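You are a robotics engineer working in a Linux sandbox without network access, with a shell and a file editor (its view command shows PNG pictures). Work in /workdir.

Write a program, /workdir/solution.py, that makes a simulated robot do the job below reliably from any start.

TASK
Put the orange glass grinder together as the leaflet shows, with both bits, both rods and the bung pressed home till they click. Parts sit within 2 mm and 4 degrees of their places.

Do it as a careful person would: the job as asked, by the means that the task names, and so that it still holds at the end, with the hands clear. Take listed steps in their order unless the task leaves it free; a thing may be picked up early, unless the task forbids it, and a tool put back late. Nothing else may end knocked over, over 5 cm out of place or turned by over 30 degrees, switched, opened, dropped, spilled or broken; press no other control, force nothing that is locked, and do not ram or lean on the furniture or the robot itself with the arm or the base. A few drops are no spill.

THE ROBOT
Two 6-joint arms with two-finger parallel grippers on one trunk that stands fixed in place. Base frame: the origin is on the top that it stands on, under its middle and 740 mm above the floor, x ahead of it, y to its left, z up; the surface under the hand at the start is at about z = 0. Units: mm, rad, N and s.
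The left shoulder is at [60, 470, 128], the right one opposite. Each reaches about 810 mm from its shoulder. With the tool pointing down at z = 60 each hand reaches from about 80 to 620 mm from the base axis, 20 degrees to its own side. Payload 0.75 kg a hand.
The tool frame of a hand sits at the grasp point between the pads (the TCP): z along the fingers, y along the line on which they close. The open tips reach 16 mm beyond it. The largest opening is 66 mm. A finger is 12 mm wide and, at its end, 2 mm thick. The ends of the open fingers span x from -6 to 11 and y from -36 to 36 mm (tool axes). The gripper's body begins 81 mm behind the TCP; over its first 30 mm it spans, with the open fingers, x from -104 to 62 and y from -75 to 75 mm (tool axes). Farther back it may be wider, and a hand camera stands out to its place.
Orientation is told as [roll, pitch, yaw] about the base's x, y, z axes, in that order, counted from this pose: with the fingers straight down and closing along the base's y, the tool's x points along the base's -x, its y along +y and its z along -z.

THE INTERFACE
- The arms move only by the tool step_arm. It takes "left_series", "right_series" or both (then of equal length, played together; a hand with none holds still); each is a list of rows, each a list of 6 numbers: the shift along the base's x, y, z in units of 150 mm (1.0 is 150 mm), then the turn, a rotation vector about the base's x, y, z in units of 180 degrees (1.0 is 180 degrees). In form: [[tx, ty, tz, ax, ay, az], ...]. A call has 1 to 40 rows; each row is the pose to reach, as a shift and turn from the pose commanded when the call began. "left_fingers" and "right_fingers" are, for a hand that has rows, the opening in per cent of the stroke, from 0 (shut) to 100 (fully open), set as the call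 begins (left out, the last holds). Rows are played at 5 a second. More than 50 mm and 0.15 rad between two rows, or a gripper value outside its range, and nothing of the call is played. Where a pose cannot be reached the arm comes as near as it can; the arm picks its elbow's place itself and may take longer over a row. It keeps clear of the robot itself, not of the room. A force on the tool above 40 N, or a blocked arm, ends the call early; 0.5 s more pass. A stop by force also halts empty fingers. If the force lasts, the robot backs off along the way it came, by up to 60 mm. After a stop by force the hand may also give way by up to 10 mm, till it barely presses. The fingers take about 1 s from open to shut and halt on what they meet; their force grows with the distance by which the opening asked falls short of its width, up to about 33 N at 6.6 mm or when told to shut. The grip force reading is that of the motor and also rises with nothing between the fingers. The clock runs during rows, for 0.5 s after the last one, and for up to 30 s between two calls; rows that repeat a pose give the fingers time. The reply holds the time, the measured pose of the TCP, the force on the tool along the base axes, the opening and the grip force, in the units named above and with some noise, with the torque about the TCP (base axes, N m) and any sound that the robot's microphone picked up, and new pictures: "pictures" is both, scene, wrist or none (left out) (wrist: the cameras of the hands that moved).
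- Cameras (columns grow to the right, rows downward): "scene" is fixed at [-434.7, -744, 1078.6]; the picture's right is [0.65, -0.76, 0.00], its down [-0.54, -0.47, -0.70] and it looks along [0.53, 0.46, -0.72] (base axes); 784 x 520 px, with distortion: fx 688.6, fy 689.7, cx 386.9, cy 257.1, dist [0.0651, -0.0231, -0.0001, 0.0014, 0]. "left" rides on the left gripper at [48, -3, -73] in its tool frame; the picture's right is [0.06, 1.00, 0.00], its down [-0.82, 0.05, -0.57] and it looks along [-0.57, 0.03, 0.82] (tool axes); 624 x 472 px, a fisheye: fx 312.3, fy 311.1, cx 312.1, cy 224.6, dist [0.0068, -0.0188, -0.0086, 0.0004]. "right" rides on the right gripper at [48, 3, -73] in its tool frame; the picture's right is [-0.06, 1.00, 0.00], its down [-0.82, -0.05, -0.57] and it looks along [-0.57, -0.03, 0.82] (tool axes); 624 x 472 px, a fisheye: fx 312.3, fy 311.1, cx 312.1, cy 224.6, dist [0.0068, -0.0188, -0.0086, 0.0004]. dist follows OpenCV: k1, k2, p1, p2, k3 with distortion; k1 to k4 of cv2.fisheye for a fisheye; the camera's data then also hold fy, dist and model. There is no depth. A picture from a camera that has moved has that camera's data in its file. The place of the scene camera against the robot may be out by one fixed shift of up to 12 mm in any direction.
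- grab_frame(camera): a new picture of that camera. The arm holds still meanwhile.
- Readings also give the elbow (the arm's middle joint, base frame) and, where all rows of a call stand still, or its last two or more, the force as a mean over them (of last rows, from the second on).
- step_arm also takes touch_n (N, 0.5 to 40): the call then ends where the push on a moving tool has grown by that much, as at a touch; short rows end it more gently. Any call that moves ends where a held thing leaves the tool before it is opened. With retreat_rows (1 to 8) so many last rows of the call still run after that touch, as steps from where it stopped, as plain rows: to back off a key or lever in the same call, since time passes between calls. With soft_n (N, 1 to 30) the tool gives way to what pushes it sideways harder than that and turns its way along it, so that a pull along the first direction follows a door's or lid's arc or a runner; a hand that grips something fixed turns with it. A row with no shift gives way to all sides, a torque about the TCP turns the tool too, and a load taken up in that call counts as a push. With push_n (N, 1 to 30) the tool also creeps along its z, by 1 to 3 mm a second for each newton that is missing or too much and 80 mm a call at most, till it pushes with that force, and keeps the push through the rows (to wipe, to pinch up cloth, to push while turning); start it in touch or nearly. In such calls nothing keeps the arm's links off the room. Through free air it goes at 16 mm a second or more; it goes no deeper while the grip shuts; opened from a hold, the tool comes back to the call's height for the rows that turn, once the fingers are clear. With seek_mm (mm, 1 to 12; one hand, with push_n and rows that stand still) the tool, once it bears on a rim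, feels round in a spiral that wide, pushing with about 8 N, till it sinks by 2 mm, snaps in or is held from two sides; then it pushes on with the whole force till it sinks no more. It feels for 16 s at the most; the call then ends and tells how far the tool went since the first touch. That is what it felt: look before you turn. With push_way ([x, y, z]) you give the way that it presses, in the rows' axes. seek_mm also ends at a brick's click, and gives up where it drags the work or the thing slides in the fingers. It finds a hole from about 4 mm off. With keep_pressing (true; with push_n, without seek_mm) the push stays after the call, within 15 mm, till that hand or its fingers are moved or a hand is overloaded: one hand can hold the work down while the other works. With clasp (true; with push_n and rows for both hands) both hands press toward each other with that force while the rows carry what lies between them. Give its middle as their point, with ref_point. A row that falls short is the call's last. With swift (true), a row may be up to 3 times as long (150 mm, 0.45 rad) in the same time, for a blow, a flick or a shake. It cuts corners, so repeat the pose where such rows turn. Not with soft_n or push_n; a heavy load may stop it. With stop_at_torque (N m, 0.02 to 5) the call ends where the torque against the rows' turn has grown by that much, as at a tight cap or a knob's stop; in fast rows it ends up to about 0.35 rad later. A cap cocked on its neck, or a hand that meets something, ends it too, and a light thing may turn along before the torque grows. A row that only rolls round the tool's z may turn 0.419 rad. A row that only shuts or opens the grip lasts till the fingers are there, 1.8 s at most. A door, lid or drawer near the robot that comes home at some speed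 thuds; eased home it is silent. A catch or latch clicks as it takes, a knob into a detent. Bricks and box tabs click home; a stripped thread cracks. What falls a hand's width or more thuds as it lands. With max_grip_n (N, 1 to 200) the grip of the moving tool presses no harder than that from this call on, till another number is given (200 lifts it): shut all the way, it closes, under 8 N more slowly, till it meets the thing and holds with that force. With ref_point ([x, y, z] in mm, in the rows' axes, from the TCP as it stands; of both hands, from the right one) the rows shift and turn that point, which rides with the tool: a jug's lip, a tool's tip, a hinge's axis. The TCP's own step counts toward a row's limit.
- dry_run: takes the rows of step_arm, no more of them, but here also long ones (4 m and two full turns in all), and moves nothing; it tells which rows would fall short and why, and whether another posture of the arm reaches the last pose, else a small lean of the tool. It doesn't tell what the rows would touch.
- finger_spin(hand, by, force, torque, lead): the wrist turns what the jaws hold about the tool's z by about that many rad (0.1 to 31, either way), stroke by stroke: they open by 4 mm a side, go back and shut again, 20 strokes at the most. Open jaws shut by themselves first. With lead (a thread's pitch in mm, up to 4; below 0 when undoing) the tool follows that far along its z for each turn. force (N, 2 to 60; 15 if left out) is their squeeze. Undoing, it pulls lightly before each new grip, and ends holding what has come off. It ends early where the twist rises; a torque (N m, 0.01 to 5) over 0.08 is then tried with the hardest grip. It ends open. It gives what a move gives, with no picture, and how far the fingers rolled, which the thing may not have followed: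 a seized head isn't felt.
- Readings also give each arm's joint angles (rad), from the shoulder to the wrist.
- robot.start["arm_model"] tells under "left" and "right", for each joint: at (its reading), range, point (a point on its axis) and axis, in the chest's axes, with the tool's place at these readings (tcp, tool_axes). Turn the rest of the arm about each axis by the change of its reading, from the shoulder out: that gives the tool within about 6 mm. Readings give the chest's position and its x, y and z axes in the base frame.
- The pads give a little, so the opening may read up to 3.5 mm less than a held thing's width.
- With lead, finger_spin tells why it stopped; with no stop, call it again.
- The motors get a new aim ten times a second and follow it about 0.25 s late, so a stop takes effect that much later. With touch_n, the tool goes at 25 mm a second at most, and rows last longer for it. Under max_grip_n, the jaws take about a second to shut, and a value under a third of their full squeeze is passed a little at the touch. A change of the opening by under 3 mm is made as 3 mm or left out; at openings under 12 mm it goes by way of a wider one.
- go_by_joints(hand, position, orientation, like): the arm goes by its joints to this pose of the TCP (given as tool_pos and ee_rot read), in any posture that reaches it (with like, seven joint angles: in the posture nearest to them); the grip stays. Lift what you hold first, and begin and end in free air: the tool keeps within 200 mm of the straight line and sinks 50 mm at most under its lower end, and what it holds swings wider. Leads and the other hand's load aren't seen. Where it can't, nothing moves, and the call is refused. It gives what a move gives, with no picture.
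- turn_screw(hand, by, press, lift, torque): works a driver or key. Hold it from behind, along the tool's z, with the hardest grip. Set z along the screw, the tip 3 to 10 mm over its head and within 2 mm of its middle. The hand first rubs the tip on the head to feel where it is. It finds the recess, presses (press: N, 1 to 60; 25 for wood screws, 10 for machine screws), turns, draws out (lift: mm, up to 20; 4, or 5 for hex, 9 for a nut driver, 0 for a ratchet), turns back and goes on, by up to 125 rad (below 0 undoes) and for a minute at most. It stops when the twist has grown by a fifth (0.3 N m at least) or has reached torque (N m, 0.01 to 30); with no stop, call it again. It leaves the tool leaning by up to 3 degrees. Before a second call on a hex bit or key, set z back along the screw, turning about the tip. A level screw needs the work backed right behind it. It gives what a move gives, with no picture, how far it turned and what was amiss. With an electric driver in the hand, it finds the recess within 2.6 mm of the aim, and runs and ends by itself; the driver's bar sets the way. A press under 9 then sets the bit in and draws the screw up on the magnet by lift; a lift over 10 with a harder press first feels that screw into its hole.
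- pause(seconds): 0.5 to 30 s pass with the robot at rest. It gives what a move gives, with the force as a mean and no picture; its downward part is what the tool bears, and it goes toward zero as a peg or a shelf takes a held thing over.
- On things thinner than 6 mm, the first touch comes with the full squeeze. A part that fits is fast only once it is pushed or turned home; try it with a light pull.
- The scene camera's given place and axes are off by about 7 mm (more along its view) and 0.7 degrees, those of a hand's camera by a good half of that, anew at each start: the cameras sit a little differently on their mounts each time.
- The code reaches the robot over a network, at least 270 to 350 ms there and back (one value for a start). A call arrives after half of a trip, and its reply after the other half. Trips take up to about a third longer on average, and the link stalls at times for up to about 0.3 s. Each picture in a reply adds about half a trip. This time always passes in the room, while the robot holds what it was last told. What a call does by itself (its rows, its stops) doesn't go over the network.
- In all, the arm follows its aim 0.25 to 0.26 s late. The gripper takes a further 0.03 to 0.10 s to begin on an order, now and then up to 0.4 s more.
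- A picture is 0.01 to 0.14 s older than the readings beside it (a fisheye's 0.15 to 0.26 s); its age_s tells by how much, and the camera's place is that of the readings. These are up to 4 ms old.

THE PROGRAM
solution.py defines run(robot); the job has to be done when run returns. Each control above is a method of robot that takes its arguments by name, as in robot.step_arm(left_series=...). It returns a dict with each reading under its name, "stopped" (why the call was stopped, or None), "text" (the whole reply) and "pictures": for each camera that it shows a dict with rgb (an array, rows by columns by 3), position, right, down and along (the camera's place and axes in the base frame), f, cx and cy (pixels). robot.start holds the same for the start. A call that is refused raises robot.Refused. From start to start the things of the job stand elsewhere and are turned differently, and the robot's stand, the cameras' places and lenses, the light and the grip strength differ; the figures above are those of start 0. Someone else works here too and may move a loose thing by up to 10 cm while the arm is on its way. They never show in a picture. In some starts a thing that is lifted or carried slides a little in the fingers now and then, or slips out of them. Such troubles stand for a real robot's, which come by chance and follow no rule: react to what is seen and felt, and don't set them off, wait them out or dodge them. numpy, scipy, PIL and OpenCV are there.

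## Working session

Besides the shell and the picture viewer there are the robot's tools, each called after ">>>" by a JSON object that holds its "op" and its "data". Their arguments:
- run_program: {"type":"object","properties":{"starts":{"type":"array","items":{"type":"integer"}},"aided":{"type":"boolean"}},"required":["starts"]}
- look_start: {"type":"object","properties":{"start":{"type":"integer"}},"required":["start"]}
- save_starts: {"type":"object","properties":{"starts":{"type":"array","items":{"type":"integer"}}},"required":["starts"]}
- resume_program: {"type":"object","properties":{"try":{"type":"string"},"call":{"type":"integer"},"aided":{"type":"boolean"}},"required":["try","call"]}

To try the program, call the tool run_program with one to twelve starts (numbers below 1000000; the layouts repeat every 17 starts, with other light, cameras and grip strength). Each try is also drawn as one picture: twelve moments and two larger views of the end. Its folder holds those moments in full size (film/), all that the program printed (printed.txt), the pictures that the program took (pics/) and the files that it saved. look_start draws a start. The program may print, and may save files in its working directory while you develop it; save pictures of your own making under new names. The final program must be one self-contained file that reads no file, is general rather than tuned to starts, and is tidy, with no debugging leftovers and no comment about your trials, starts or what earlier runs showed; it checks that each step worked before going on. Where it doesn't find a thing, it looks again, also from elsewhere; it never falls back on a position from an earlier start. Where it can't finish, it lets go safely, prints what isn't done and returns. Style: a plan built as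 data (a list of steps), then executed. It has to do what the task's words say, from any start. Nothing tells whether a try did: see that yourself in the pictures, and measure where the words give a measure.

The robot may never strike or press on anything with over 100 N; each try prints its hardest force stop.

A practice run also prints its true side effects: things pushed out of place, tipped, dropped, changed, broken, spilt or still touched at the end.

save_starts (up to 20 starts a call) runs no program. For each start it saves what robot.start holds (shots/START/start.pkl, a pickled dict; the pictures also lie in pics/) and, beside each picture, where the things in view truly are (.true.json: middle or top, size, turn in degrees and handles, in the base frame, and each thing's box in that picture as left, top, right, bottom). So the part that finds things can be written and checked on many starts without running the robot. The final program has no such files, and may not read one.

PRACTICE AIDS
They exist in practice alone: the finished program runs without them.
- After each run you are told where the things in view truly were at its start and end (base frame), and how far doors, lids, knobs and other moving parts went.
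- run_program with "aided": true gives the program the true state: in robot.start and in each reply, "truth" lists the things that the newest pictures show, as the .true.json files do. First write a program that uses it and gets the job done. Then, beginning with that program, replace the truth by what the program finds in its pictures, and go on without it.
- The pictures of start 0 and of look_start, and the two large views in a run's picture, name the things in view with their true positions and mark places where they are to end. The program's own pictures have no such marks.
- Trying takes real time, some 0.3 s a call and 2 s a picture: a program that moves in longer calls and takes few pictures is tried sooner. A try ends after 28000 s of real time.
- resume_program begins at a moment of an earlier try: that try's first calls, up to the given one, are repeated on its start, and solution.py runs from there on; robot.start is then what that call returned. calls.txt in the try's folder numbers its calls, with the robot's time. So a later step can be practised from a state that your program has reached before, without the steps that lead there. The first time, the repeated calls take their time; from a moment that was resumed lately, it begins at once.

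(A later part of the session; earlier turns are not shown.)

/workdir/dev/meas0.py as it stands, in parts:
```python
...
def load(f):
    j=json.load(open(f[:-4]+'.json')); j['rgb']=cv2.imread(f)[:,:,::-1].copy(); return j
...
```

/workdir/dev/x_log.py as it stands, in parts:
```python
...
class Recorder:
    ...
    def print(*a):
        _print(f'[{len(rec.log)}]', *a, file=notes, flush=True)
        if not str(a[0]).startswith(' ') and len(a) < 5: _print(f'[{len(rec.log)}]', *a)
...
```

```bash
cd /workdir/dev && cat p80_job.py x_log.py core.py
```

```text
# ------------------------------------------------------------------ the job

# A part goes onto another thing at a seat. It comes straight down and is lined up at the heights `halts`
# above the seat. A light push takes it to within `short` of the seat; if it clicks, it is then pressed home.
Step = collections.namedtuple("Step", "part onto seat halts short clicks")
PLAN = [
    Step("pan", "base", (0, -15, TOP), (80, 61, 28), 3, False),
    Step("grid", "pan", (0, 0, LEDGE), (60, 42, 13), 3, False),
    Step("bung", "grid", (36, -40, PLATE - 7), (45, 26, 15), 5, True),
    Step("sponge", "grid", (0, 37.5, 3.6 - LEDGE), (65, 42, 28), 3, False),
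    Step("large bit", "base", (*SHAFT, TOP + 22), (70, 52, 40), 13, True),
    Step("small bit", "base", (*SHAFT, TOP + 44.3), (48, 30, 18), 5, True),
    Step("first rod", "base", (SOCKET_X, SOCKET_Y, TOP - 14), (52, 33, 21), 9, True),
    Step("second rod", "base", (-SOCKET_X, SOCKET_Y, TOP - 14), (52, 33, 21), 9, True),
    Step("shield", "base", (0, SOCKET_Y, TOP + 10), (85, 69, 58), 4, False),
]
ATTEMPTS = 7
DOWNWARD = [0, 0, -1]


def seat_of(rig, step):
    return rig.belief.where(step.onto) @ frame(step.seat)


def pick_up(rig, name, carry, rise):
    """Comes down on the thing by sight, takes hold and lifts it."""
    b, hand, grips = rig.belief, carry.hand, GRIPS[name]
    rig.go(hand, b.joints_for(hand, raised(b.where(name) @ carry.grip, max(rise, 55))), grips.opening + 10)
    for height, within in ((45, 2.0), (22, 1.0), (0, 0.8)):
        rig.bring(hand, hand, raised(b.where(name) @ carry.grip, height), within, 6)
        if name not in rig.look(hand, [name]).seen:
            raise Trouble("lost sight of it on the way down")
        if height == 45:
            rig.stay(hand, 2, opening=grips.opening)
    rig.bring(hand, hand, b.where(name) @ carry.grip, 0.7, 4)
    rig.stay(hand, 8, opening=0, max_grip_n=grips.force)
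    if not grips.fits(rig.arms[hand].opening):
        rig.stay(hand, 6, opening=grips.opening)
        raise Trouble("the fingers missed it")
    b.hang(name, hand)
    rig.widths[hand], pad = grips.width, carry.grip @ PAD
    b.loosen(name, spread(0.3, 2, 0.3, 2, 0.7, 3), pad)
    pinch = np.diag(1 / np.square([np.inf, 0.15, np.inf, 0.4 * DEG, np.inf, 0.4 * DEG]))
    b.observe(name, hand, inverse(carry.grip), riding(pad).T @ pinch @ riding(pad))
    rig.slide(hand, raised(b.where(hand), rise), 6)
    b.loosen(hand, b.BEND)
    check_hold(rig, hand, name, [])


def check_hold(rig, hand, name, marks):
    """Looks at the held thing and the marks, and tells which marks were seen."""
    b = rig.belief
    if not GRIPS[name].fits(rig.arms[hand].opening):
        raise Trouble("it slipped out of the fingers")
    b.loosen(name, spread(0.15, 0.05, 0.15, 0.1, 0.2, 0.1), b.where(hand, name) @ PAD)
    seen = rig.look(hand, marks + [name]).seen
    if name not in seen: print("   not seen in the hand")  #D
    return [mark for mark in marks if mark in seen]


def fetch(rig, step):
    """Takes a close look at the part and picks it up with the hand that suits best."""
    b, name = rig.belief, step.part
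    carry = plan_carry(rig, name, seat_of(rig, step), step.halts[0])
    for _ in range(3):
        hand = carry.hand
        rig.park(but=hand)
        rig.locate(hand, name, b.joints_for(hand, b.where(name) @ carry.grip))
        carry = plan_carry(rig, name, seat_of(rig, step), step.halts[0])
        print(name, carry.hand, round(carry.cost, 2), "tilt", round(np.degrees(angle_between(carry.grip[:3, 2], -EZ))), "at", (carry.grip @ PAD)[:3, 3].round(), carry.stopover is not None)  #D
        if carry.hand == hand:
            break
    rig.park(but=carry.hand)
    pick_up(rig, name, carry, step.halts[0])


def line_up(rig, hand, name, goal, halts, marks):
    """Brings the held thing down over its goal, halt by halt, checking by sight."""
    b = rig.belief

    def over_goal():
        return raised(goal(), halts[0]) @ b.where(hand, name)

    for mark in marks:
        rig.go(hand, rig.vantage(hand, mark, over_goal()))
        if not check_hold(rig, hand, name, [mark]):
            print("   mark not seen")  #D
            rig.locate(hand, "base", rig.arms[hand].joints)
    rig.go(hand, b.joints_for(hand, over_goal()))
    for height in halts:
        within = 2.0 if height == halts[0] else 0.55 if height == halts[-1] else 0.9
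        for _ in range(3):
            rig.bring(hand, name, raised(goal(), height), within, 6)
            seen = check_hold(rig, hand, name, marks)
            sideways, _, turned = rig.miss(name, raised(goal(), height))
            if height == halts[-1]: print('   halt', height, seen, np.round(rig.miss(name, raised(goal(), height)), 2))  #D
            if sideways < 0.3 + within and turned < 0.8 + within:
                break


def let_go(rig, hand, name, parent):
    """Opens the fingers and lifts them clear."""
    b = rig.belief
    rig.stay(hand, 6, opening=GRIPS[name].opening)
    b.hang(name, parent)
    b.loosen(name, spread(0.7, 0.7, 1, 1, 1, 1))
    b.loosen(hand, b.BEND)
    rig.slide(hand, raised(b.where(hand), 45), 8)


def set_down(rig, name, carry):
    """Stands the held thing on the table."""
    pose = carry.stopover @ carry.spin
    line_up(rig, carry.hand, name, lambda: pose, (40, 12), [])
    rig.stay(carry.hand, 14, push_n=3, push_way=DOWNWARD)
    let_go(rig, carry.hand, name, None)


def off_seat(rig, step):
    """How far the part is from its seat, in whichever of its like turns is nearest: sideways, upward, turned."""
    T, repeats = inverse(seat_of(rig, step)) @ rig.belief.where(step.part), KINDS[step.part].repeats
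    turned = min(np.linalg.norm(offset(T, spin)[3:]) for spin in GRIPS[step.part].turns) if repeats else angle_between(T[:3, 2], EZ)
    return np.hypot(*T[:2, 3]), T[2, 3], turned / DEG


def put_in(rig, step, carry):
    """Takes the held part to its seat, feels for the way in, presses it home if it clicks, and lets go."""
    b, hand, name, arm = rig.belief, carry.hand, step.part, rig.arms[carry.hand]

    def press(rows, force, **options):
        stopped = rig.stay(hand, rows, push_n=force, push_way=DOWNWARD, **options)
        felt = np.round(off_seat(rig, step), 1)  #D
        if arm.clicks == clicks:
            b.loosen(hand, b.BEND)
            check_hold(rig, hand, name, [step.onto])
        sideways, height, turned = off_seat(rig, step)
        print("   press", force, *options, felt, np.round(off_seat(rig, step), 1), arm.force, arm.clicks - clicks, (stopped or "")[30:70])  #D
        if arm.clicks == clicks and (sideways > 5 or turned > 8 or height < -5):
            raise Trouble("it went askew")
        return height

    line_up(rig, hand, name, lambda: seat_of(rig, step) @ carry.spin, step.halts, [step.onto])
    clicks = arm.clicks
    height = press(12 + step.halts[-1] // 4, 5, soft_n=2)
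    for _ in range(2):
        if height > step.short and arm.clicks == clicks:
            height = press(3, 10, seek_mm=3)
    for force in (14, 21, 29) if step.clicks and height <= step.short + 3 else ():
        if arm.clicks == clicks:
            press(12, force, soft_n=3)
    rig.stay(hand, 8, push_n=1, push_way=DOWNWARD)
    if arm.clicks == clicks if step.clicks else height > step.short:
        raise Trouble("it didn't go in")
    let_go(rig, hand, name, step.onto)


def sits(rig, step, hand):
    """Whether the part is seen on its seat: from where the hand is, or else from a better place."""
    b, name = rig.belief, step.part
    for again in (False, True):
        if again:
            b.loosen(name, spread(1, 1, 1, 1.5, 1.5, 1.5))
            q = rig.viewpoint(hand, name, 130 + 0.7 * KINDS[name].size.max(), rig.arms[hand].joints, [rig.arms[hand].joints])
            rig.go(hand, rig.arms[hand].joints if q is None else q, 66)
        seen = name in rig.look(hand, [step.onto, name]).seen
        sideways, height, turned = off_seat(rig, step)
        print("   after", seen, np.round(off_seat(rig, step), 2))  #D
        if seen and max(sideways, abs(height), turned / 2) < (3.5 if step.clicks else 2):
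            return True
    return False


def back_off(rig):
    """After trouble: notes what has fallen out of the fingers, and lifts the hands clear."""
    b = rig.belief
    for hand in HANDS:
        name = rig.held(hand)
        if name and not GRIPS[name].fits(rig.arms[hand].opening):
            T = level(b.where(name), np.eye(4))
            b.place(name, T, None, lying(T, 30, 30))
        for _ in range(4):
            if rig.room(hand).clearance(rig.arms[hand].joints[None], rig.spheres(hand))[0] < 15:
                rig.slide(hand, raised(b.where(hand), 30), 6)


def do_step(rig, step):
    """Gets one part to its seat, and tries anew where something goes wrong."""
    failures = 0
    for _ in range(ATTEMPTS):
        try:
            back_off(rig)
            if not rig.holder(step.part):
                fetch(rig, step)
                failures = 0
            carry = plan_carry(rig, step.part, seat_of(rig, step), step.halts[0], regrip=failures > 1)
            failures += 1
            if carry.stopover is not None:
                set_down(rig, step.part, carry)
            else:
                put_in(rig, step, carry)
                if sits(rig, step, carry.hand):
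                    return True
                raise Trouble("it doesn't sit right")
        except Trouble as trouble:
            print(f"{step.part}: {trouble}")
    return False


def run(robot):
    rig = Rig(robot)
    rig.survey(set(KINDS) - set(ON_STAND))
    for step in PLAN:
        if not do_step(rig, step):
            print("not done:", step.part)
            break
    else:
        rig.park()

import pickle, time, traceback, os
_run = run
class Recorder:
    def __init__(s, robot):
        s.robot, s.Refused, s.start, s.log = robot, robot.Refused, robot.start, []
    def pack(s, r):
        r = dict(r); r['pictures'] = {k: {**d, 'rgb': cv2.imencode('.png', d['rgb'])[1]} for k, d in (r.get('pictures') or {}).items()}
        return r
    def __getattr__(s, name):
        def call(**k):
            r = getattr(s.robot, name)(**k); s.log.append((name, k, s.pack(r))); return r
        return call
_print = print
_views = []
_learn, _view, _sight = View.learn, Rig.view, View.sight
def learn(s, name, sight, limit=60):
    ok = _learn(s, name, sight, limit)
    px = s.picture.project(apply(sight.fit.pose, sight.fit.outline.points)) if sight.fit and hasattr(sight.fit, 'merit') else None
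    s.notes.append(dict(name=name, ok=ok, score=sight.score, agreement=sight.agreement, share=sight.share, support=sight.support, surprise=getattr(sight, 'surprise', -1), px=px,
        merit=None if px is None else sight.fit.merit, pose=sight.fit.pose if sight.fit else None, info=sight.fit.info if sight.fit else None,
        where={n: s.belief.where(n) for n in s.belief.things() + [s.hand, s.camera]}, doubt=s.belief.doubt(name, s.hand)))
    return ok
def view(s, hand):
    v = _view(s, hand); v.notes = []; _views.append(dict(call=len(s.robot.log), hand=hand, notes=v.notes, held=s.held(hand))); return v
View.learn, Rig.view = learn, view
def run(robot):
    global print
    rec = Recorder(robot)
    notes = open('notes.txt', 'w')
    def print(*a):
        _print(f'[{len(rec.log)}]', *a, file=notes, flush=True)
        if not str(a[0]).startswith(' ') and len(a) < 5: _print(f'[{len(rec.log)}]', *a)
    try: _run(rec)
    except Exception: _print(traceback.format_exc())
    pickle.dump(dict(start=rec.pack(robot.start), log=rec.log, views=_views), open('log.pkl', 'wb'))
import glob,json,pickle,os
_d=os.path.dirname(os.path.abspath(__file__))
for _f in sorted(glob.glob(_d+'/p[0-9][0-9]_*.py')): exec(compile(open(_f).read(),_f,'exec'))
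from scipy.optimize import least_squares
np.set_printoptions(precision=2,suppress=True,linewidth=200)
R0=np.diag([-1.,1,-1])
def loadpic(f):
    j=json.load(open(f[:-4]+'.json')); j['rgb']=cv2.imread(f)[:,:,::-1].copy(); return j
def toolT(r,h): return frame(r[h+'_tool_pos'],Rotation.from_euler('xyz',r[h+'_ee_rot']).as_matrix()@R0)
def grid_(ims,n):
    ims=list(ims)
    while len(ims)%n: ims.append(ims[0]*0)
    return np.vstack([np.hstack(ims[i:i+n]) for i in range(0,len(ims),n)])
def draw(pic,fits,sc=2,alpha=1.4):
    im=cv2.resize(cv2.convertScaleAbs(pic.rgb[:,:,::-1],alpha=alpha),None,fx=sc,fy=sc,interpolation=cv2.INTER_CUBIC)
    for f in fits:
        if not hasattr(f,'merit'): continue
        px=pic.project(apply(f.pose,f.outline.points))
        for p,m in zip(px,f.merit):
            q=(p+.5)*sc-.5
            cv2.circle(im,(int(q[0]*8),int(q[1]*8)),8,(0,255,0) if m>.3 else (255,0,255),-1,cv2.LINE_AA,3)
    return im
def gn(res,v,iters=3,h=1e-4,c=2.0):
    v=np.array(v,float)
    for _ in range(iters):
        r=res(v); J=np.array([(res(v+h*e)-r)/h for e in np.eye(len(v))]).T
        for k in range(3):
            rr=r if k==0 else r+J@d
            w=1/(1+(rr/c)**2) if c else np.ones(len(r))
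            H=(J.T*w)@J; d=-np.linalg.solve(H,J.T@(w*r))
        v=v+d
    return v,res(v),np.linalg.inv(H)

def loadlog(d):
    L=pickle.load(open(f'/workdir/runs/{d}/log.pkl','rb'))
    for e in L['log']:
        if 'pic' in e: e['pic']['rgb']=cv2.imdecode(e['pic']['rgb'],1)
    return L
def crop(im,px,half,size=240):
    M=np.array([[size/2/half,0,size/2-px[0]*size/2/half],[0,size/2/half,size/2-px[1]*size/2/half]])
    return cv2.warpAffine(im,M,(size,size),flags=cv2.INTER_CUBIC)
class Done(BaseException): pass
class Replay:
    class Refused(Exception): pass
    def __init__(s,run,upto=10**9):
        s.L=pickle.load(open(f'/workdir/runs/{run}/log.pkl','rb')); s.start=s.unpack(s.L['start']); s.log=[]; s.upto=upto; s.strict=True
    def unpack(s,r): return {**r,'pictures':{k:{**d,'rgb':cv2.imdecode(d['rgb'],1)} for k,d in r['pictures'].items()}}
    def __getattr__(s,name):
        def call(**k):
            if len(s.log)>=min(s.upto,len(s.L['log'])): raise Done()
            n,k0,r=s.L['log'][len(s.log)]
            if n!=name or set(k)!=set(k0):
                print('diverged at',len(s.log)+1,name,n); raise Done()
            s.log.append(0); return s.unpack(r)
        return call
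def relook(run,rig=None,upto=10**9):
    """yields (call, rig, hand) for each picture of a run, with the arms' readings kept up"""
    R=Replay(run); rig=Rig(R)
    for i,(n,k,r) in enumerate(R.L['log']):
        if i>=upto: break
        if n=='grab_frame':
            R.log=[0]*i; yield i+1,rig,k['camera']
        else:
            a=rig.arms[k.get('hand') or ('left' if 'left_series' in k else 'right')]; a.read(r); rig.belief.track(a)
def logged_views(run,pick):
    """yields (view record, picture, where) for logged looks for which pick(record) holds"""
    L=pickle.load(open(f'/workdir/runs/{run}/log.pkl','rb')); table={h:[] for h in HANDS}; opening={h:66 for h in HANDS}; views={v['call']:v for v in L['views']}
    for i,(n,k,r) in enumerate(L['log'],1):
        for h in HANDS: opening[h]=r.get(h+'_grip_width',opening[h])
        if i in views:
            v=views[i]; h=v['hand']
            if len(table[h])<4 or (v['notes'] and pick(v)):
                d=r['pictures'][h]; d={**d,'rgb':cv2.imdecode(d['rgb'],1)}
                if len(table[h])<4:
                    rgb=d['rgb'].astype(float).reshape(-1,3)[::7]; table[h].append(rgb[(rgb[:,1]>1.2*rgb[:,0]+3)&(rgb[:,2]>1.15*rgb[:,0])])
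                if v['notes'] and pick(v):
                    p=Picture(d,COLOURS['table'][:3]/np.median(np.vstack(table[h]),0)); W=v['notes'][-1]['where']
                    mask_fingers(p,inverse(W[h])@W[h+' camera'],GRIPS[v['held']].width if v['held'] else opening[h])
                    yield v,p,W
TRUE={'grinder motor base':'base','grinder water pan':'pan','grinder work grid':'grid','wick sponge':'sponge','large grinding bit':'large bit','small grinding bit':'small bit','filler bung':'bung','draining stand':'stand','grinder leaflet':'leaflet'}
def layouts():
    out=[]
    for l in open('/workdir/tmp/truth.txt'):
        if l[0]!=' ': out.append({}); continue
        m=re.match(r' +([a-z ]+) (\(.*\)) (\[.*\]) (\S+) (\S+)',l)
        if m[1] in TRUE: out[-1][TRUE[m[1]]]=(eval(m[2]),float(m[4]),float(m[5]))
    return out
def fake_rig(k):
    class R: start=pickle.load(open(f'/workdir/shots/{k}/start.pkl','rb'))
    rig=Rig(R); b=rig.belief
    for n,(c,yaw,tilt) in layouts()[k].items():
        rest=KINDS[n].rests[0] if not tilt else KINDS[n].rests[2]
        T=frame(rotation=turn(EZ*yaw*DEG))@rest
        if n=='leaflet': T=frame((c[0],c[1],0))@T@frame(); T[:2,3]-=apply(frame(rotation=turn(EZ*yaw*DEG)),(0,90,0))[:2]
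        else: T[:2,3]+=np.array(c[:2])-apply(T,KINDS[n].middle)[:2]
        b.place(n,T,None,spread(1,1,1,1,1,1))
    for n,s in ON_STAND.items(): b.place(n,frame(s),'stand',spread(1,1,1,1,1,1))
    for a in rig.arms.values(): a.joints=PARKED.copy(); b.track(a)
    return rig
```

```bash
cd /workdir && ls runs | tail -30 && ls runs/016_start0 && cat runs/016_start0/notes.txt | head -80 && cat dev/x_id2.py
```

```text
008_start0
008_start1
008_start2
009_start0
009_start2
010_start0
010_start2
011_start0
011_start2
012_start0
012_start2
013_start0
013_start2
014_start0
014_start2
015_start0
015_start2
016_start0
016_start2
016_start4
017_start1
017_start2
017_start3
017_start4
017_start5
017_start6
018_start1
018_start2
018_start3
018_start6
calls.txt
film
film.png
log.pkl
pics
printed.txt
solution.py
import pickle
def run(robot):
    log=[]
    rng=np.random.default_rng(int(abs(robot.start['right_tool_pos'][0])*10))
    arms=[Arm(robot,h) for h in HANDS]
    for arm in arms: arm.regain_aim(); arm.follow(paced(np.array([arm.joints,over(0,230,320)])))
    for arm in arms:
        def err(goal):
            T=forward(arm.joints); return np.r_[goal[:3,3]-T[:3,3],Rotation.from_matrix(goal[:3,:3]@T[:3,:3].T).as_rotvec()]
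        def Jw():
            R=forward(arm.joints)[:3,:3]; J=jacobian(arm.joints); return np.vstack([R@J[:3],R@J[3:]])
        def down(goal,a,b,n): return backward(np.array([frame((0,0,h))@goal for h in np.linspace(a,b,n+1)[1:]]))
        def relax(keep):
            sag,play=dead_band(arm.joints); neutral=arm.joints-sag+arm.bias
            return neutral+keep*(arm.aim-neutral)
        def wound():
            sag,play=dead_band(arm.joints); rate=np.linalg.solve(Jw(),[0,0,-1,0,0,0])
            return arm.joints-sag+arm.bias+play*np.clip(rate/0.0004,-1,1)
        for trial in range(3):
            reach,lean,w,side=rng.uniform(400,540),rng.choice([0,10,20]),-arm.side*rng.uniform(10,30),rng.uniform(0,6.28)
            goal=frame(rotation=turn(EZ*w*DEG))@frame((reach,0,230-128),turn(np.array([np.cos(side),np.sin(side),0])*lean*DEG)@turn(EZ*rng.uniform(-2,2))@DOWN)
            if not np.isfinite(strain(backward(frame((0,0,40))@goal))): goal=forward(over(w,reach,230,10))
            for v in rng.permutation(list('ABCD')):
                arm.regain_aim()
                arm.follow(paced(np.array([arm.joints,backward(frame((*rng.uniform(-2,2,2),45))@goal)])))
                arm.follow(down(goal,45,20,4)); arm.follow(down(goal,20,0,4))
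                es=[err(goal)]; f=[0,4]
                if v in 'AB':
                    for it in range(6):
                        e=err(goal)
                        if np.hypot(*e[:2])<0.4: break
                        dq=np.zeros(6); dq[f]=np.linalg.solve(Jw()[:2,f],e[:2])
                        aim=arm.aim+np.clip(0.8*dq,-.008,.008)
                        if v=='B' and it==0: aim[1:3]=relax(0.4)[1:3]
                        arm.send([aim,aim]); es.append(err(goal))
                    aim=arm.aim if v=='A' else wound()
                    arm.send([aim]*2,push_n=5,push_way=[0,0,-1],soft_n=2); es.append(err(goal))
                if v=='C':
                    for it in range(8):
                        e=err(goal); arm.follow(down(goal,-e[2],-e[2]-2.5,1)); es.append(err(goal))
                if v=='D':
                    for it in range(8):
                        e=err(goal); dq=np.linalg.solve(Jw(),[0,0,-2.5,0,0,0]); dq[f]+=0.7*np.linalg.solve(Jw()[:2,f],e[:2])
                        arm.send([arm.aim+dq]*2); es.append(err(goal))
                log.append((v,arm.name,(reach,lean),np.array(es)))
        arm.regain_aim(); arm.follow(paced(np.array([arm.joints,over(0,230,320)])))
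    pickle.dump(log,open('id.pkl','wb'))cat: runs/016_start0/notes.txt: No such file or directory
```

View /workdir/start0/pics/000_scene.png

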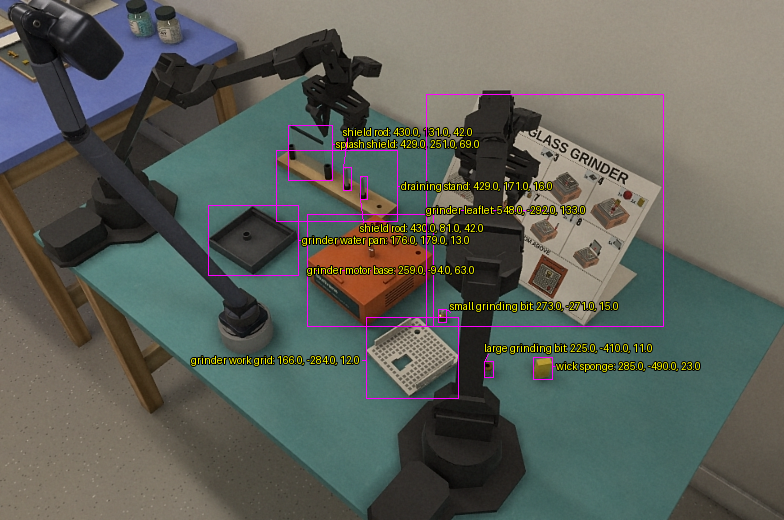

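```bash
cd /workdir/runs && cat 016_start0/printed.txt | head -90; for k in 1 6; do echo == $k; cat 017_start$k/notes.txt; done
```

```text
[16] pan left 0.24 tilt 15 at [  0. -66.  14.] False
[49]    halt 28 ['base'] [ 0.13 -2.09  0.33]
[50]    press 5 {'soft_n': 2} [0.82 0.67 0.64] [ 2.6 -6.4 13.6] 0 
[53]    after ['grid', 'base', 'pan'] [ 0.85 -0.13  0.71]
[58] grid right 0.33 tilt 0 at [61.  0. 14.] False
[81]    halt 13 ['pan'] [ 0.56 -1.98  0.42]
[82]    press 5 {'soft_n': 2} [0.5  0.22 0.47] [-0.4  0.   6.4] 0 
[85]    after ['pan', 'grid'] [ 0.88 -0.48  0.57]
[88] bung right 0.1 tilt 0 at [ 0.  0. 14.] False
[122]    halt 15 ['grid'] [4.41 1.07 8.36]
[125]    halt 15 ['grid'] [0.27 1.71 0.38]
[126]    press 5 {'soft_n': 2} [1.08 5.44 1.75] [1.3 2.  7.1] 0 
[127]    press 10 {'seek_mm': 3} [1.82 0.49 2.44] [-1.4 -1.3  0.7] 1 stopped in row 3 (right hand): it sank and bears a
[128]    press 5 {'soft_n': 2} [1.74 0.53 2.5 ] [-0.4 -3.3  7.3] 1 
[129]    press 1 {} [1.88 0.53 2.62] [ 0.2 -2.   4. ] 1 
[132]    after ['stand', 'grid', 'bung'] [0.65 0.24 2.42]
[135] sponge right 0.07 tilt 0 at [ 0.  0. 36.] False
[164]    halt 28 ['grid'] [ 0.27 -2.59  0.21]
[165]    press 5 {'soft_n': 2} [ 0.34 -2.57  0.81] [1.3 1.1 8.6] 0 
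[168]    after ['grid', 'sponge'] [ 0.06 -0.43  0.44]
[172] large bit right 0.04 tilt 0 at [ 0.  0. 13.] False
[195]    halt 40 [] [0.38 0.21 0.17]
[196]    press 5 {'soft_n': 2} [ 0.09 10.    0.61] [1.9 1.5 8.1] 0 
[197]    press 14 {'soft_n': 2} [0.37 0.87 1.04] [ 0.8 -1.5 18.6] 1 
[198]    press 1 {} [0.34 0.81 0.77] [-2.1 -4.8  3.3] 1 
[201]    after ['grid', 'base'] [ 0.35 -1.5   0.72]
[205] small bit right 0.07 tilt 0 at [0. 0. 8.] False
[229]    halt 18 [] [ 0.36 -2.82  0.22]
[230]    press 5 {'soft_n': 2} [0.25 8.59 0.64] [-0.7 -1.5  6.4] 0 
[231]    press 10 {'seek_mm': 3} [0.37 2.67 1.28] [-0.9  0.9  0.5] 1 stopped in row 3 (right hand): it sank and bears a
[232]    press 5 {'soft_n': 2} [0.44 2.61 1.85] [ 2.1  2.4 15.3] 1 
[233]    press 1 {} [0.38 2.7  1.67] [-0.5 -1.3  4. ] 1 
[236]    after ['grid', 'base'] [0.78 2.3  1.75]
[239] first rod right 0.41 tilt 30 at [ 0.  0. 33.] False
[268]    halt 21 ['base'] [ 0.25 -1.57  0.26]
[269]    press 5 {'soft_n': 2} [ 2.6  13.21  1.35] [-1.2 -3.6  8.1] 0 
[270]    press 10 {'seek_mm': 3} [1.84 1.51 2.17] [-0.3 -0.3  1.3] 0 stopped in row 3 (right hand): it sank and bears a
[271]    press 5 {'soft_n': 2} [2.85 1.24 2.58] [-2.8 -1.  10.7] 0 
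[272]    press 14 {'soft_n': 2} [ 3.42 -0.29  3.28] [-4.4 -4.6 18.1] 1 
[273]    press 1 {} [ 2.07 -0.3   2.71] [ 0.  -0.1  1.7] 1 
[276]    after ['base'] [ 1.9  -1.24  2.57]
[281] second rod left 0.11 tilt 15 at [ 0.  0. 33.] False
[312]    halt 21 ['base'] [ 0.58 -2.05  0.22]
[313]    press 5 {'soft_n': 2} [0.93 1.09 0.39] [-3.3  5.3  2.2] 1 
[314]    press 1 {} [0.7  1.09 0.35] [-8.9 11.3 -0.1] 1 
[317]    after ['grid', 'base', 'second rod'] [0.45 0.94 0.49]
[322] shield left 0.99 tilt 45 at [ 0.  0. 93.] False
[349]    halt 58 [] [ 0.61 -1.91  0.14]
[350]    press 5 {'soft_n': 2} [1.15 0.91 0.17] [  6.3 -12.    9.9] 0 
[353]    after ['grid', 'base', 'shield'] [1.4  0.83 0.2 ]
== 1
[16] pan left 0.07 tilt 0 at [  0. -66.  14.] False
[48]    halt 28 ['base'] [ 0.03 -3.27  0.28]
[50]    press 5 soft_n [ 0.9 11.4  0.3] [ 0.9 11.3  0.6] [ 0.5 -1.5  3.3] 0 
[52]    press 10 seek_mm [1.2 1.8 2. ] [0.9 1.9 2.2] [  3.2 -11.    6.5] 0 
[56]    after False [0.53 2.26 2.41]
[59]    after True [0.38 0.74 0.29]
[62] grid right 0.13 tilt 0 at [61.  0. 14.] False
[83]    halt 13 ['pan'] [0.4  0.58 0.27]
[85]    press 5 soft_n [1.  0.4 0.6] [0.7 0.6 0.5] [ 0.8  2.3 17.5] 0 
[89]    after True [0.89 0.75 0.31]
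[92] bung left 0.46 tilt 15 at [ 0.  0. 14.] False
[95] bung right 0.34 tilt 8 at [ 0.  0. 14.] False
[98] bung left 0.47 tilt 15 at [ 0.  0. 14.] False
[140]    halt 15 ['grid'] [ 1.01 -3.28  0.66]
[143]    halt 15 ['grid'] [0.62 1.79 0.22]
[145]    press 5 soft_n [0.6 5.5 1.6] [0.  5.7 1.5] [ 1.9 -5.8  7.5] 0 
[146]    press 10 seek_mm [3.5 0.6 3. ] [3.5 0.6 3. ] [ 1.1 -2.8  3.4] 1 it sank and bears again, or is held from
[150]    after True [2.11 0.78 2.46]
[154] sponge right 0.03 tilt 0 at [ 0.  0. 36.] False
[184]    halt 28 ['grid'] [ 0.4  -3.56  0.23]
[186]    not seen in the hand
[186]    press 5 soft_n [ 1.4 -3.5  0.9] [ 0.9 -3.7  0.8] [ 0.3  2.6 11.9] 0 
[190]    after True [ 0.3  -0.3   0.44]
[194] large bit right 0.04 tilt 8 at [ 0.  0. 13.] False
[221]    halt 40 ['base'] [ 0.42 -4.7   0.53]
[223]    press 5 soft_n [ 1.5 27.   0.2] [ 0.7 27.4 10.2] [-1.2 -2.8  5.1] 0 
[223] large bit: it went askew
[236]    halt 40 ['base'] [0.37 0.56 0.25]
[238]    press 5 soft_n [0.6 9.3 0.5] [0.4 9.3 0.5] [1.8 0.1 7.9] 0 
[240]    press 14 soft_n [0.1 5.8 0.9] [0.3 6.1 0.9] [ 1.2 -3.5 20. ] 0 
[242]    press 21 soft_n [0.1 5.7 1.2] [0.1 5.7 1.2] [-0.5 -6.1 25.9] 0 
[244]    press 29 soft_n [0.2 5.7 1.7] [0.5 5.4 1.4] [ -1.  -10.6  32.6] 0 
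[245] large bit: it didn't go in
[259]    halt 12 [] [0.23 1.46 0.54]
[267] large bit right 0.07 tilt 8 at [ 0.  0. 13.] False
[291]    halt 40 ['base'] [ 0.58 -1.17  0.35]
[293]    press 5 soft_n [ 0.6 12.1  0.3] [ 0.5 12.   0.3] [ 0.2 -0.6  7.4] 0 
[295]    press 14 soft_n [0.4 7.6 0.7] [0.2 7.4 0.4] [-0.9 -2.7 18.6] 0 
[297]    press 21 soft_n [0.3 7.  0.8] [0.4 6.8 0.7] [-2.1 -5.4 24.4] 0 
[299]    press 29 soft_n [ 3.9 -1.3  2.2] [ 4.  -1.1  2. ] [-3.1 -8.1 32.2] 0 
[300] large bit: it didn't go in
[320]    halt 40 ['base'] [ 0.75 -3.64  0.51]
[322]    press 5 soft_n [ 2.7 33.3  0.4] [ 2.7 33.   0.2] [-3.  -4.7  2. ] 0 
[324]    press 10 seek_mm [0.7 6.8 2.1] [0.6 6.8 1.7] [3.  4.2 4. ] 0  it sank and bears again, or is held fro
[326]    press 14 soft_n [0.9 5.  0.9] [0.6 5.3 0.7] [-0.2 -3.1 16.8] 0 
[328]    press 21 soft_n [0.5 5.1 1. ] [0.5 5.2 1. ] [-2.3 -7.6 22.5] 0 
[330]    press 29 soft_n [0.5 5.  1.6] [0.4 5.  1.6] [-4.6 -9.3 32.9] 0 
[331] large bit: it didn't go in
[340]    halt 12 [] [0.24 0.69 0.46]
[347] large bit right 0.04 tilt 8 at [ 0.  0. 13.] False
[380]    halt 40 ['base'] [ 0.53 -0.56  0.21]
[382]    press 5 soft_n [ 0.8 14.3  0.2] [ 0.6 14.3  0.2] [-0.5 -1.5  6.3] 0 
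[384]    press 10 seek_mm [0.3 3.2 0.5] [0.2 3.2 0.4] [1.2 2.6 4.3] 0  it sank and bears again, or is held fro
[385]    press 14 soft_n [0.4 0.9 1.3] [0.4 0.9 1.3] [-1.1 -3.  15.6] 1 
[389]    after True [0.34 1.   1.  ]
[393] small bit right 0.13 tilt 8 at [0. 0. 8.] False
[431]    halt 18 ['base'] [ 0.57 -0.16  0.49]
[433]    press 5 soft_n [0.7 7.7 0.4] [1.  8.4 2.6] [ 1.3  1.5 12.5] 0 
[434]    press 10 seek_mm [1.  2.6 2.2] [1.  2.6 2.2] [-0.1  2.7  3.1] 1  it sank and bears again, or is held fro
[438]    after True [1.18 2.93 3.61]
[442] first rod left 0.15 tilt 30 at [ 0.  0. 33.] False
[465]    halt 21 ['base'] [0.42 0.82 0.2 ]
[467]    press 5 soft_n [0.5 1.8 0.6] [1.1 2.6 0.5] [-1.8  0.9  9.8] 0 
[468]    press 14 soft_n [0.4 1.2 1. ] [0.4 1.2 1. ] [-0.8 -2.8 17.2] 1 
[472]    after True [ 0.62 -4.94  1.05]
[475]    after True [ 1.77 -1.12  1.  ]
[477] second rod left 0.09 tilt 23 at [ 0.  0. 33.] False
[512]    halt 21 ['base'] [ 0.02 -2.98  0.41]
[514]    press 5 soft_n [0.5 2.2 1.1] [0.3 2.2 0.9] [ 6.  -8.4 12.2] 0 
[516]    press 14 soft_n [1.  1.9 1.7] [0.3 2.5 1.4] [ 2.2 -2.4 16.6] 0 
[517]    press 21 soft_n [1.  1.4 2.2] [1.  1.4 2.2] [-1.2  5.5 23.5] 1 
[521]    after True [0.26 0.55 0.86]
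[524] shield: the arm fell short of its way
[527] shield left 1.91 tilt 0 at [ 0.  0. 93.] True
[548]    halt 12 [] [ 0.26 -0.79  0.4 ]
[555] shield right 0.39 tilt 30 at [ 0.  0. 93.] False
[575]    mark not seen
[590]    halt 58 ['base'] [ 0.63 -1.16  0.49]
[592]    press 5 soft_n [1.7 3.8 1.7] [2.6 3.7 2.1] [0.6 1.7 5. ] 0 
[596]    after True [1.93 2.77 0.9 ]
[599]    after True [0.71 0.44 0.41]
== 6
[16] pan left 0.4 tilt 15 at [ 0. 66. 14.] False
[42]    halt 28 ['base'] [ 0.64 -6.51  0.38]
[44]    press 5 soft_n [0.1 0.9 0.5] [1.  3.3 2.4] [ 2.3 -8.5 12.1] 0 
[46]    press 10 seek_mm [1.3 5.7 5.4] [0.7 3.7 3.2] [-2.8  3.4  5.4] 0 
[48]    press 10 seek_mm [0.9 3.6 3. ] [0.8 3.9 3. ] [  5.9 -15.9  14.7] 0 
[49] pan: it didn't go in
[66]    halt 28 ['base'] [ 0.54 -4.43  0.54]
[68]    press 5 soft_n [ 1.4 12.7  0.3] [ 1.1 13.2  0.3] [-0.5 -1.1  4.2] 0 
[70]    press 10 seek_mm [0.4 3.2 2.6] [0.2 3.  2.4] [  2.5 -15.4   9.7] 0 
[72]    press 10 seek_mm [0.4 3.8 3.1] [0.5 3.1 2.2] [  6.  -26.   10.4] 0 
[73] pan: it didn't go in
[83]    halt 12 [] [ 0.53 -0.48  0.2 ]
[90] pan right 0.23 tilt 8 at [  0. -66.  14.] False
[122]    halt 12 [] [ 0.45 -7.22  0.51]
[130] pan right 0.29 tilt 8 at [  0. -66.  14.] False
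[161]    halt 28 ['base'] [ 0.41 -1.48  0.31]
[163]    press 5 soft_n [1.5 1.4 0.8] [0.9 0.7 0.6] [-1.5 -2.   4.7] 0 
[167]    after True [0.94 0.2  0.3 ]
[170] grid right 0.09 tilt 0 at [61.  0. 14.] False
[192]    halt 13 ['pan'] [ 0.53 -2.84  4.79]
[197]    halt 13 [] [0.36 0.27 0.43]
[199]    not seen in the hand
[199]    press 5 soft_n [ 2.7 -2.2  2.1] [ 2.7 -2.2  2.1] [0.7 3.5 5.6] 0 
[203]    after True [ 2.8  -1.19  5.58]
[206]    after True [1.14 0.91 0.17]
[208] bung right 0.28 tilt 8 at [ 0.  0. 14.] False
[237]    halt 15 ['grid'] [ 0.7  -2.56  0.43]
[239]    press 5 soft_n [0.6 5.5 0.6] [0.1 5.7 0.6] [0.7 0.9 9.2] 0 
[240]    press 10 seek_mm [0.8 0.2 0.7] [0.8 0.2 0.7] [-0.5 -1.1  1.1] 1  it sank and bears again, or is held fro
[244]    after True [0.27 0.68 1.09]
[247] sponge right 0.03 tilt 0 at [ 0.  0. 36.] False
[269]    halt 28 ['grid'] [ 0.6  -0.63  0.14]
[271]    press 5 soft_n [ 1.3 -1.7  0.7] [ 1.4 -1.2  0.6] [ 1.1  1.9 12.1] 0 
[275]    after True [ 0.26 -0.18  0.2 ]
[278] large bit right 0.03 tilt 8 at [ 0.  0. 13.] False
[311]    halt 40 ['base'] [ 0.77 -1.95  0.31]
[313]    press 5 soft_n [0.3 9.8 0.9] [0.3 9.7 0.7] [-1.4  0.2  6.8] 0 
[315]    press 14 soft_n [0.5 4.4 1.1] [0.2 4.6 0.6] [-1.7 -2.9 14.4] 0 
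[317]    press 21 soft_n [0.3 4.3 1. ] [0.1 4.4 0.4] [-3.7 -4.6 26.6] 0 
[319]    press 29 soft_n [0.8 2.4 1.1] [0.7 4.4 1.1] [-4.2 -5.5 31.2] 0 
[320] large bit: it didn't go in
[331]    halt 12 [] [ 0.49 -4.65  0.11]
[338] large bit right 0.03 tilt 8 at [ 0.  0. 13.] False
[359]    halt 12 [] [ 0.27 -2.18  0.44]
[366] large bit right 0.02 tilt 8 at [ 0.  0. 13.] False
[392]    halt 40 [] [ 1.01 -4.11  0.3 ]
[398]    halt 40 [] [0.21 1.59 0.37]
[400]    press 5 soft_n [ 0.4 12.8  2.5] [ 0.8 12.6  1.9] [-0.7  0.1  6.5] 0 
[401]    press 14 soft_n [0.4 0.5 2.6] [0.4 0.5 2.6] [-0.6 -2.7 20.9] 1 
[405]    after True [0.36 0.81 0.95]
[408] small bit right 0.21 tilt 8 at [0. 0. 8.] False
[440]    halt 18 ['base'] [0.45 0.11 0.27]
[442]    press 5 soft_n [0.3 6.7 0.3] [0.2 6.6 0.4] [ 2.   2.2 10.4] 0 
[443]    press 10 seek_mm [0.2 1.4 1.2] [0.2 1.4 1.2] [0.7 2.6 1.9] 1  it sank and bears again, or is held fro
[447]    after False [0.65 1.51 1.21]
[450]    after True [0.82 1.9  0.53]
[453] first rod left 0.02 tilt 15 at [ 0.  0. 33.] False
[480]    halt 21 ['base'] [ 0.92 -3.48  0.37]
[489]    halt 21 ['base'] [ 0.29 -2.37  0.37]
[491]    press 5 soft_n [1.5 2.3 0.8] [1.1 2.3 3.5] [-0.7  2.  10.2] 0 
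[492]    press 14 soft_n [1.6 1.4 3.5] [1.6 1.4 3.5] [-0.9  3.1 15.4] 1 
[496]    after True [0.62 0.98 1.07]
[501] second rod left 0.04 tilt 15 at [ 0.  0. 33.] False
[534]    halt 21 ['base'] [ 0.43 -1.03  0.37]
[536]    press 5 soft_n [ 4.1 14.9  1.2] [ 1.9 15.2  2.7] [ 0.9 -1.2  6.7] 0 
[538]    press 10 seek_mm [1.2 1.3 2.8] [0.2 2.2 1. ] [ 0.7 -2.2  4.2] 0 it sank and bears again, or is held from
[540]    press 14 soft_n [0.5 2.1 1.2] [0.2 1.9 0.9] [-0.1  3.3 17.1] 0 
[541]    press 21 soft_n [0.2 1.  1.2] [0.2 1.  1.2] [-3.1 10.7 21.6] 1 
[545]    after True [0.39 1.   0.21]
[550] shield left 0.68 tilt 30 at [ 0.  0. 93.] False
[578]    halt 58 ['base'] [0.47 0.16 0.42]
[580]    press 5 soft_n [1.6 3.8 1.5] [1.  3.6 1.5] [  2.  -12.6   7.3] 0 
[584]    after True [0.57 3.98 0.74]
[587]    after True [0.27 0.79 0.49]
```

```bash
cd /workdir/dev && export OMP_NUM_THREADS=1 && cat > /tmp/tx.py <<'E'
import pickle,re,collections,glob
seen=collections.Counter(); ex={}
for d in sorted(glob.glob('/workdir/runs/017_start*')):
    L=pickle.load(open(d+'/log.pkl','rb'))
    for n,k,r in L['log']:
        for line in r['text'].split('\n'):
            key=re.sub(r'-?\d+(\.\d+)?','#',line)
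            key=re.sub('left|right','H',key)[:200]
            seen[key]+=1; ex[key]=(line,r['stopped'])
for k,c in seen.most_common():
    if not k.startswith('H_') : print(c,ex[k][0][:330])
E
python3 /tmp/tx.py; cat t_plan.py
```

```text
1508 clock: 1279.9
1508 chest position: [0.1, 0.0, 127.9]
1508 chest axes: [[1.0, 0.0, 0.0], [0.0, 1.0, 0.0], [0.0, 0.0, 1.0]]
1445 left joints allow a turn about the tool's z of: [2.967, -2.967]
601 taken
24 the left tool went since the first touch: [0.6, 3.3, -14.0]
14 stopped in row 3 (left hand): it sank and bears again, or is held from two sides; the commanded pose is now the measured one
13 heard: snap
13 right hand out of reach, approached as far as the arm can: row 1 (row 1: the arm would meet the robot's body; short by 4.0 mm and 0.017 rad)
1 heard: pop
from core import *
import sys,time
for k in map(int,sys.argv[1:]):
    rig=fake_rig(k); b=rig.belief; line=[]
    for st in PLAN:
        try:
            c=plan_carry(rig,st.part,seat_of(rig,st),st.rise if hasattr(st,'rise') else st.halts[0])
            tilt=np.degrees(np.arcsin((c.grip[:3,0])[2]))
            s=f"{st.part[:7]} {c.hand[0]} {c.cost:.1f} t{tilt:.0f}{'*' if c.stopover is not None else ''}"
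            if st.part=='large bit': s+=' z%.0f cam%.0f'%((c.grip@PAD)[2,3],(c.spin@c.grip)[1,0])
            line.append(s)
        except Trouble: line.append(st.part+' NONE')
        b.place(st.part,frame(st.seat),st.onto,spread(1,1,1,1,1,1))
    print(k,' | '.join(line),flush=True)
```

```bash
cd /workdir/dev && export OMP_NUM_THREADS=1 && mkdir -p old17 && cp p??_*.py old17/ && cat dbg3.py tr.py; for k in 2 3 4 5; do echo == $k; tail -25 ../runs/017_start$k/notes.txt | cut -c1-150; done
```

```text
from core import *
R=Replay('017_start5',upto=11); rig=Rig(R)
_att=View.attempt
fits=[]
def att(s,shape,guess,cov,but):
    g=_att(s,shape,guess,cov,but)
    if shape is KINDS['base'].shape:
        T=s.belief.where(s.camera)@g.fit.pose if g.fit else guess
        print(len(R.log),guess[:3,3],np.degrees(np.arctan2(guess[1,0],guess[0,0])).round(),'->',T[:3,3],np.degrees(np.arctan2(T[1,0],T[0,0])).round(),'score %.2f agree %.2f supp %.0f share %.2f'%(g.score,g.agreement,g.support,g.share))
        if len(R.log)==10 and g.fit: fits.append(draw(s.picture,[g.fit],2,1.2)[60:560,100:600])
    return g
View.attempt=att
try: rig.survey(set(KINDS) - set(ON_STAND))
except Done: pass
cv2.imwrite('/workdir/tmp/a.png',grid_(fits,3))
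"""tr.py RUN [calls...] : true places in the base's axes, from an aided log"""
from core import *
import sys
L=pickle.load(open(f'/workdir/runs/{sys.argv[1]}/log.pkl','rb')); want=[int(a) for a in sys.argv[2:]] or [len(L['log'])]
last={t['name']+str(i if 'rod' in t['name'] else ''):t for i,t in enumerate(L['start']['truth'])}
for i,(n,k,r) in enumerate(L['log'],1):
    if r.get('truth') and n=='grab_frame':
        for j,t in enumerate(r['truth']): last[t['name']]={**t,'call':i}
    if i in want:
        print('call',i)
        for nm,t in last.items():
            if t.get('call',0)>=i-3: print('  ',{k:v for k,v in t.items() if 'box' not in k})
== 2
[265]    press 5 soft_n [ 0.3 15.5  0.4] [ 0.2 15.3  0.4] [ 1.7 -1.   8.3] 0 
[267]    press 10 seek_mm [0.3 7.5 0.8] [0.6 7.8 0.7] [1.2 2.8 3.7] 0  it sank and bears again, or is held fro
[269]    press 14 soft_n [0.9 6.4 1.5] [0.7 6.6 1.5] [ 1.2 -0.3 17.8] 0 
[270]    press 21 soft_n [0.3 0.7 2.6] [0.3 0.7 2.6] [-0.9 -3.6 24.2] 1 
[274]    after True [0.73 1.73 1.32]
[279] small bit right 0.14 tilt 8 at [0. 0. 8.] False
[307]    halt 18 [] [0.62 1.6  0.37]
[309]    press 5 soft_n [2.4 9.3 0.6] [ 1.6 10.6  3.2] [-0.5 -3.1  3.5] 0 
[311]    press 10 seek_mm [1.1 7.3 3.4] [1.3 6.9 3.3] [1.8 6.5 5.7] 0  it sank and bears again, or is held fro
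[313]    press 10 seek_mm [1.2 6.4 2.8] [1.7 6.5 2.9] [-3.  -1.6 17.8] 0 
[315]    press 14 soft_n [1.7 6.4 2.8] [1.8 6.5 2.8] [-3.6 -2.9 16.6] 0 
[317]    press 21 soft_n [3.  1.  2.6] [ 2.   8.7 25.5] [-3.8 -5.  23.2] 0 
[317] small bit: it went askew
[334]    halt 18 [] [ 1.27 -1.89  0.41]
[337]    halt 18 [] [ 0.47 -2.37  0.24]
[339]    press 5 soft_n [0.7 8.1 0.2] [0.7 8.3 0.2] [ 1.  -1.3  9.1] 0 
[341]    press 10 seek_mm [0.7 8.4 0.7] [0.6 8.3 0.6] [-0.6 -6.2 10.1] 0 
[343]    press 10 seek_mm [0.6 8.  0.1] [0.6 8.1 0.2] [ 7.   2.7 19.3] 0 
[344] small bit: it didn't go in
[346] small bit: no way to take hold of it
[346] small bit: no way to take hold of it
[346] small bit: no way to take hold of it
[346] small bit: no way to take hold of it
[346] small bit: no way to take hold of it
[346] not done: small bit
== 3
[191]    halt 15 ['grid'] [ 0.04 -2.15  0.62]
[193]    press 5 soft_n [0.8 6.  0.6] [1.7 5.8 1.8] [1.  4.7 9.7] 0 
[194]    press 10 seek_mm [2.  0.9 1.7] [2.  0.9 1.7] [-2.4  2.7 -0.5] 1 it sank and bears again, or is held from
[198]    after True [0.71 1.55 1.39]
[202] sponge right 0.02 tilt 8 at [ 0.  0. 36.] False
[225]    halt 28 ['grid'] [0.27 0.25 0.18]
[227]    press 5 soft_n [ 1.6 -3.1  0.6] [ 1.  -0.6  0.5] [0.4 2.3 6.9] 0 
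[231]    after True [0.83 0.19 0.71]
[235] large bit right 0.18 tilt 8 at [ 0.  0. 13.] False
[245] large bit: the arm fell short of its way
[250] large bit right 0.19 tilt 8 at [ 0.  0. 13.] False
[260] large bit: the arm fell short of its way
[265] large bit right 0.21 tilt 8 at [ 0.  0. 13.] False
[288] large bit: the arm fell short of its way
[302]    halt 40 ['base'] [ 0.8  -3.34  0.26]
[304]    press 5 soft_n [ 4.8 31.5  1.3] [ 3.4 31.   7.7] [ 1.2  6.9 11. ] 0 
[306]    press 10 seek_mm [1.8 5.1 7.1] [1.5 7.4 0.4] [-1.5 -6.4 -4.9] 0  it sank and bears again, or is held fro
[308]    press 14 soft_n [0.6 3.1 0.6] [0.5 2.4 0.3] [-1.3 -4.9 16.7] 0 
[310]    press 21 soft_n [ 1.4 -2.   0.6] [1.1 0.  0.9] [-0.6 -1.7 23.6] 0 
[312]    press 29 soft_n [ 4.5 -6.4  2.4] [0.6 0.8 0.4] [-1.3 -3.9 36.8] 0 
[313] large bit: it didn't go in
[321]    halt 12 [] [0.21 0.22 0.46]
[368] large bit: can't find it
[411] large bit: can't find it
[411] not done: large bit
== 4
[16] pan left 0.35 tilt 8 at [  0. -66.  14.] False
[47]    halt 28 ['base'] [ 0.9  -0.61  0.32]
[54]    halt 28 ['base'] [ 0.86 -3.08  0.63]
[60]    halt 28 ['base'] [0.18 4.78 0.45]
[62]    press 5 soft_n [0.7 1.1 2. ] [0.4 1.  0.7] [  3.  -12.7   7.7] 0 
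[66]    after True [0.64 0.21 0.49]
[70] grid right 0.27 tilt 0 at [61.  0. 14.] False
[96]    halt 13 ['pan'] [ 0.39 -2.5   0.57]
[98]    press 5 soft_n [1.  1.4 0.7] [1.  1.2 0.6] [ 0.9  2.  16.2] 0 
[102]    after True [1.09 1.32 0.41]
[102] bung: no way to take hold of it
[102] bung: no way to take hold of it
[102] bung: no way to take hold of it
[102] bung: no way to take hold of it
[102] bung: no way to take hold of it
[102] bung: no way to take hold of it
[102] bung: no way to take hold of it
[102] not done: bung
== 5
[26] pan left 0.13 tilt 8 at [ 0. 66. 14.] False
[40]    mark not seen
[59] pan: it slipped out of the fingers
[62] pan: no way to take hold of it
[62] pan: no way to take hold of it
[62] pan: no way to take hold of it
[62] pan: no way to take hold of it
[62] pan: no way to take hold of it
[62] pan: no way to take hold of it
[62] not done: pan
```

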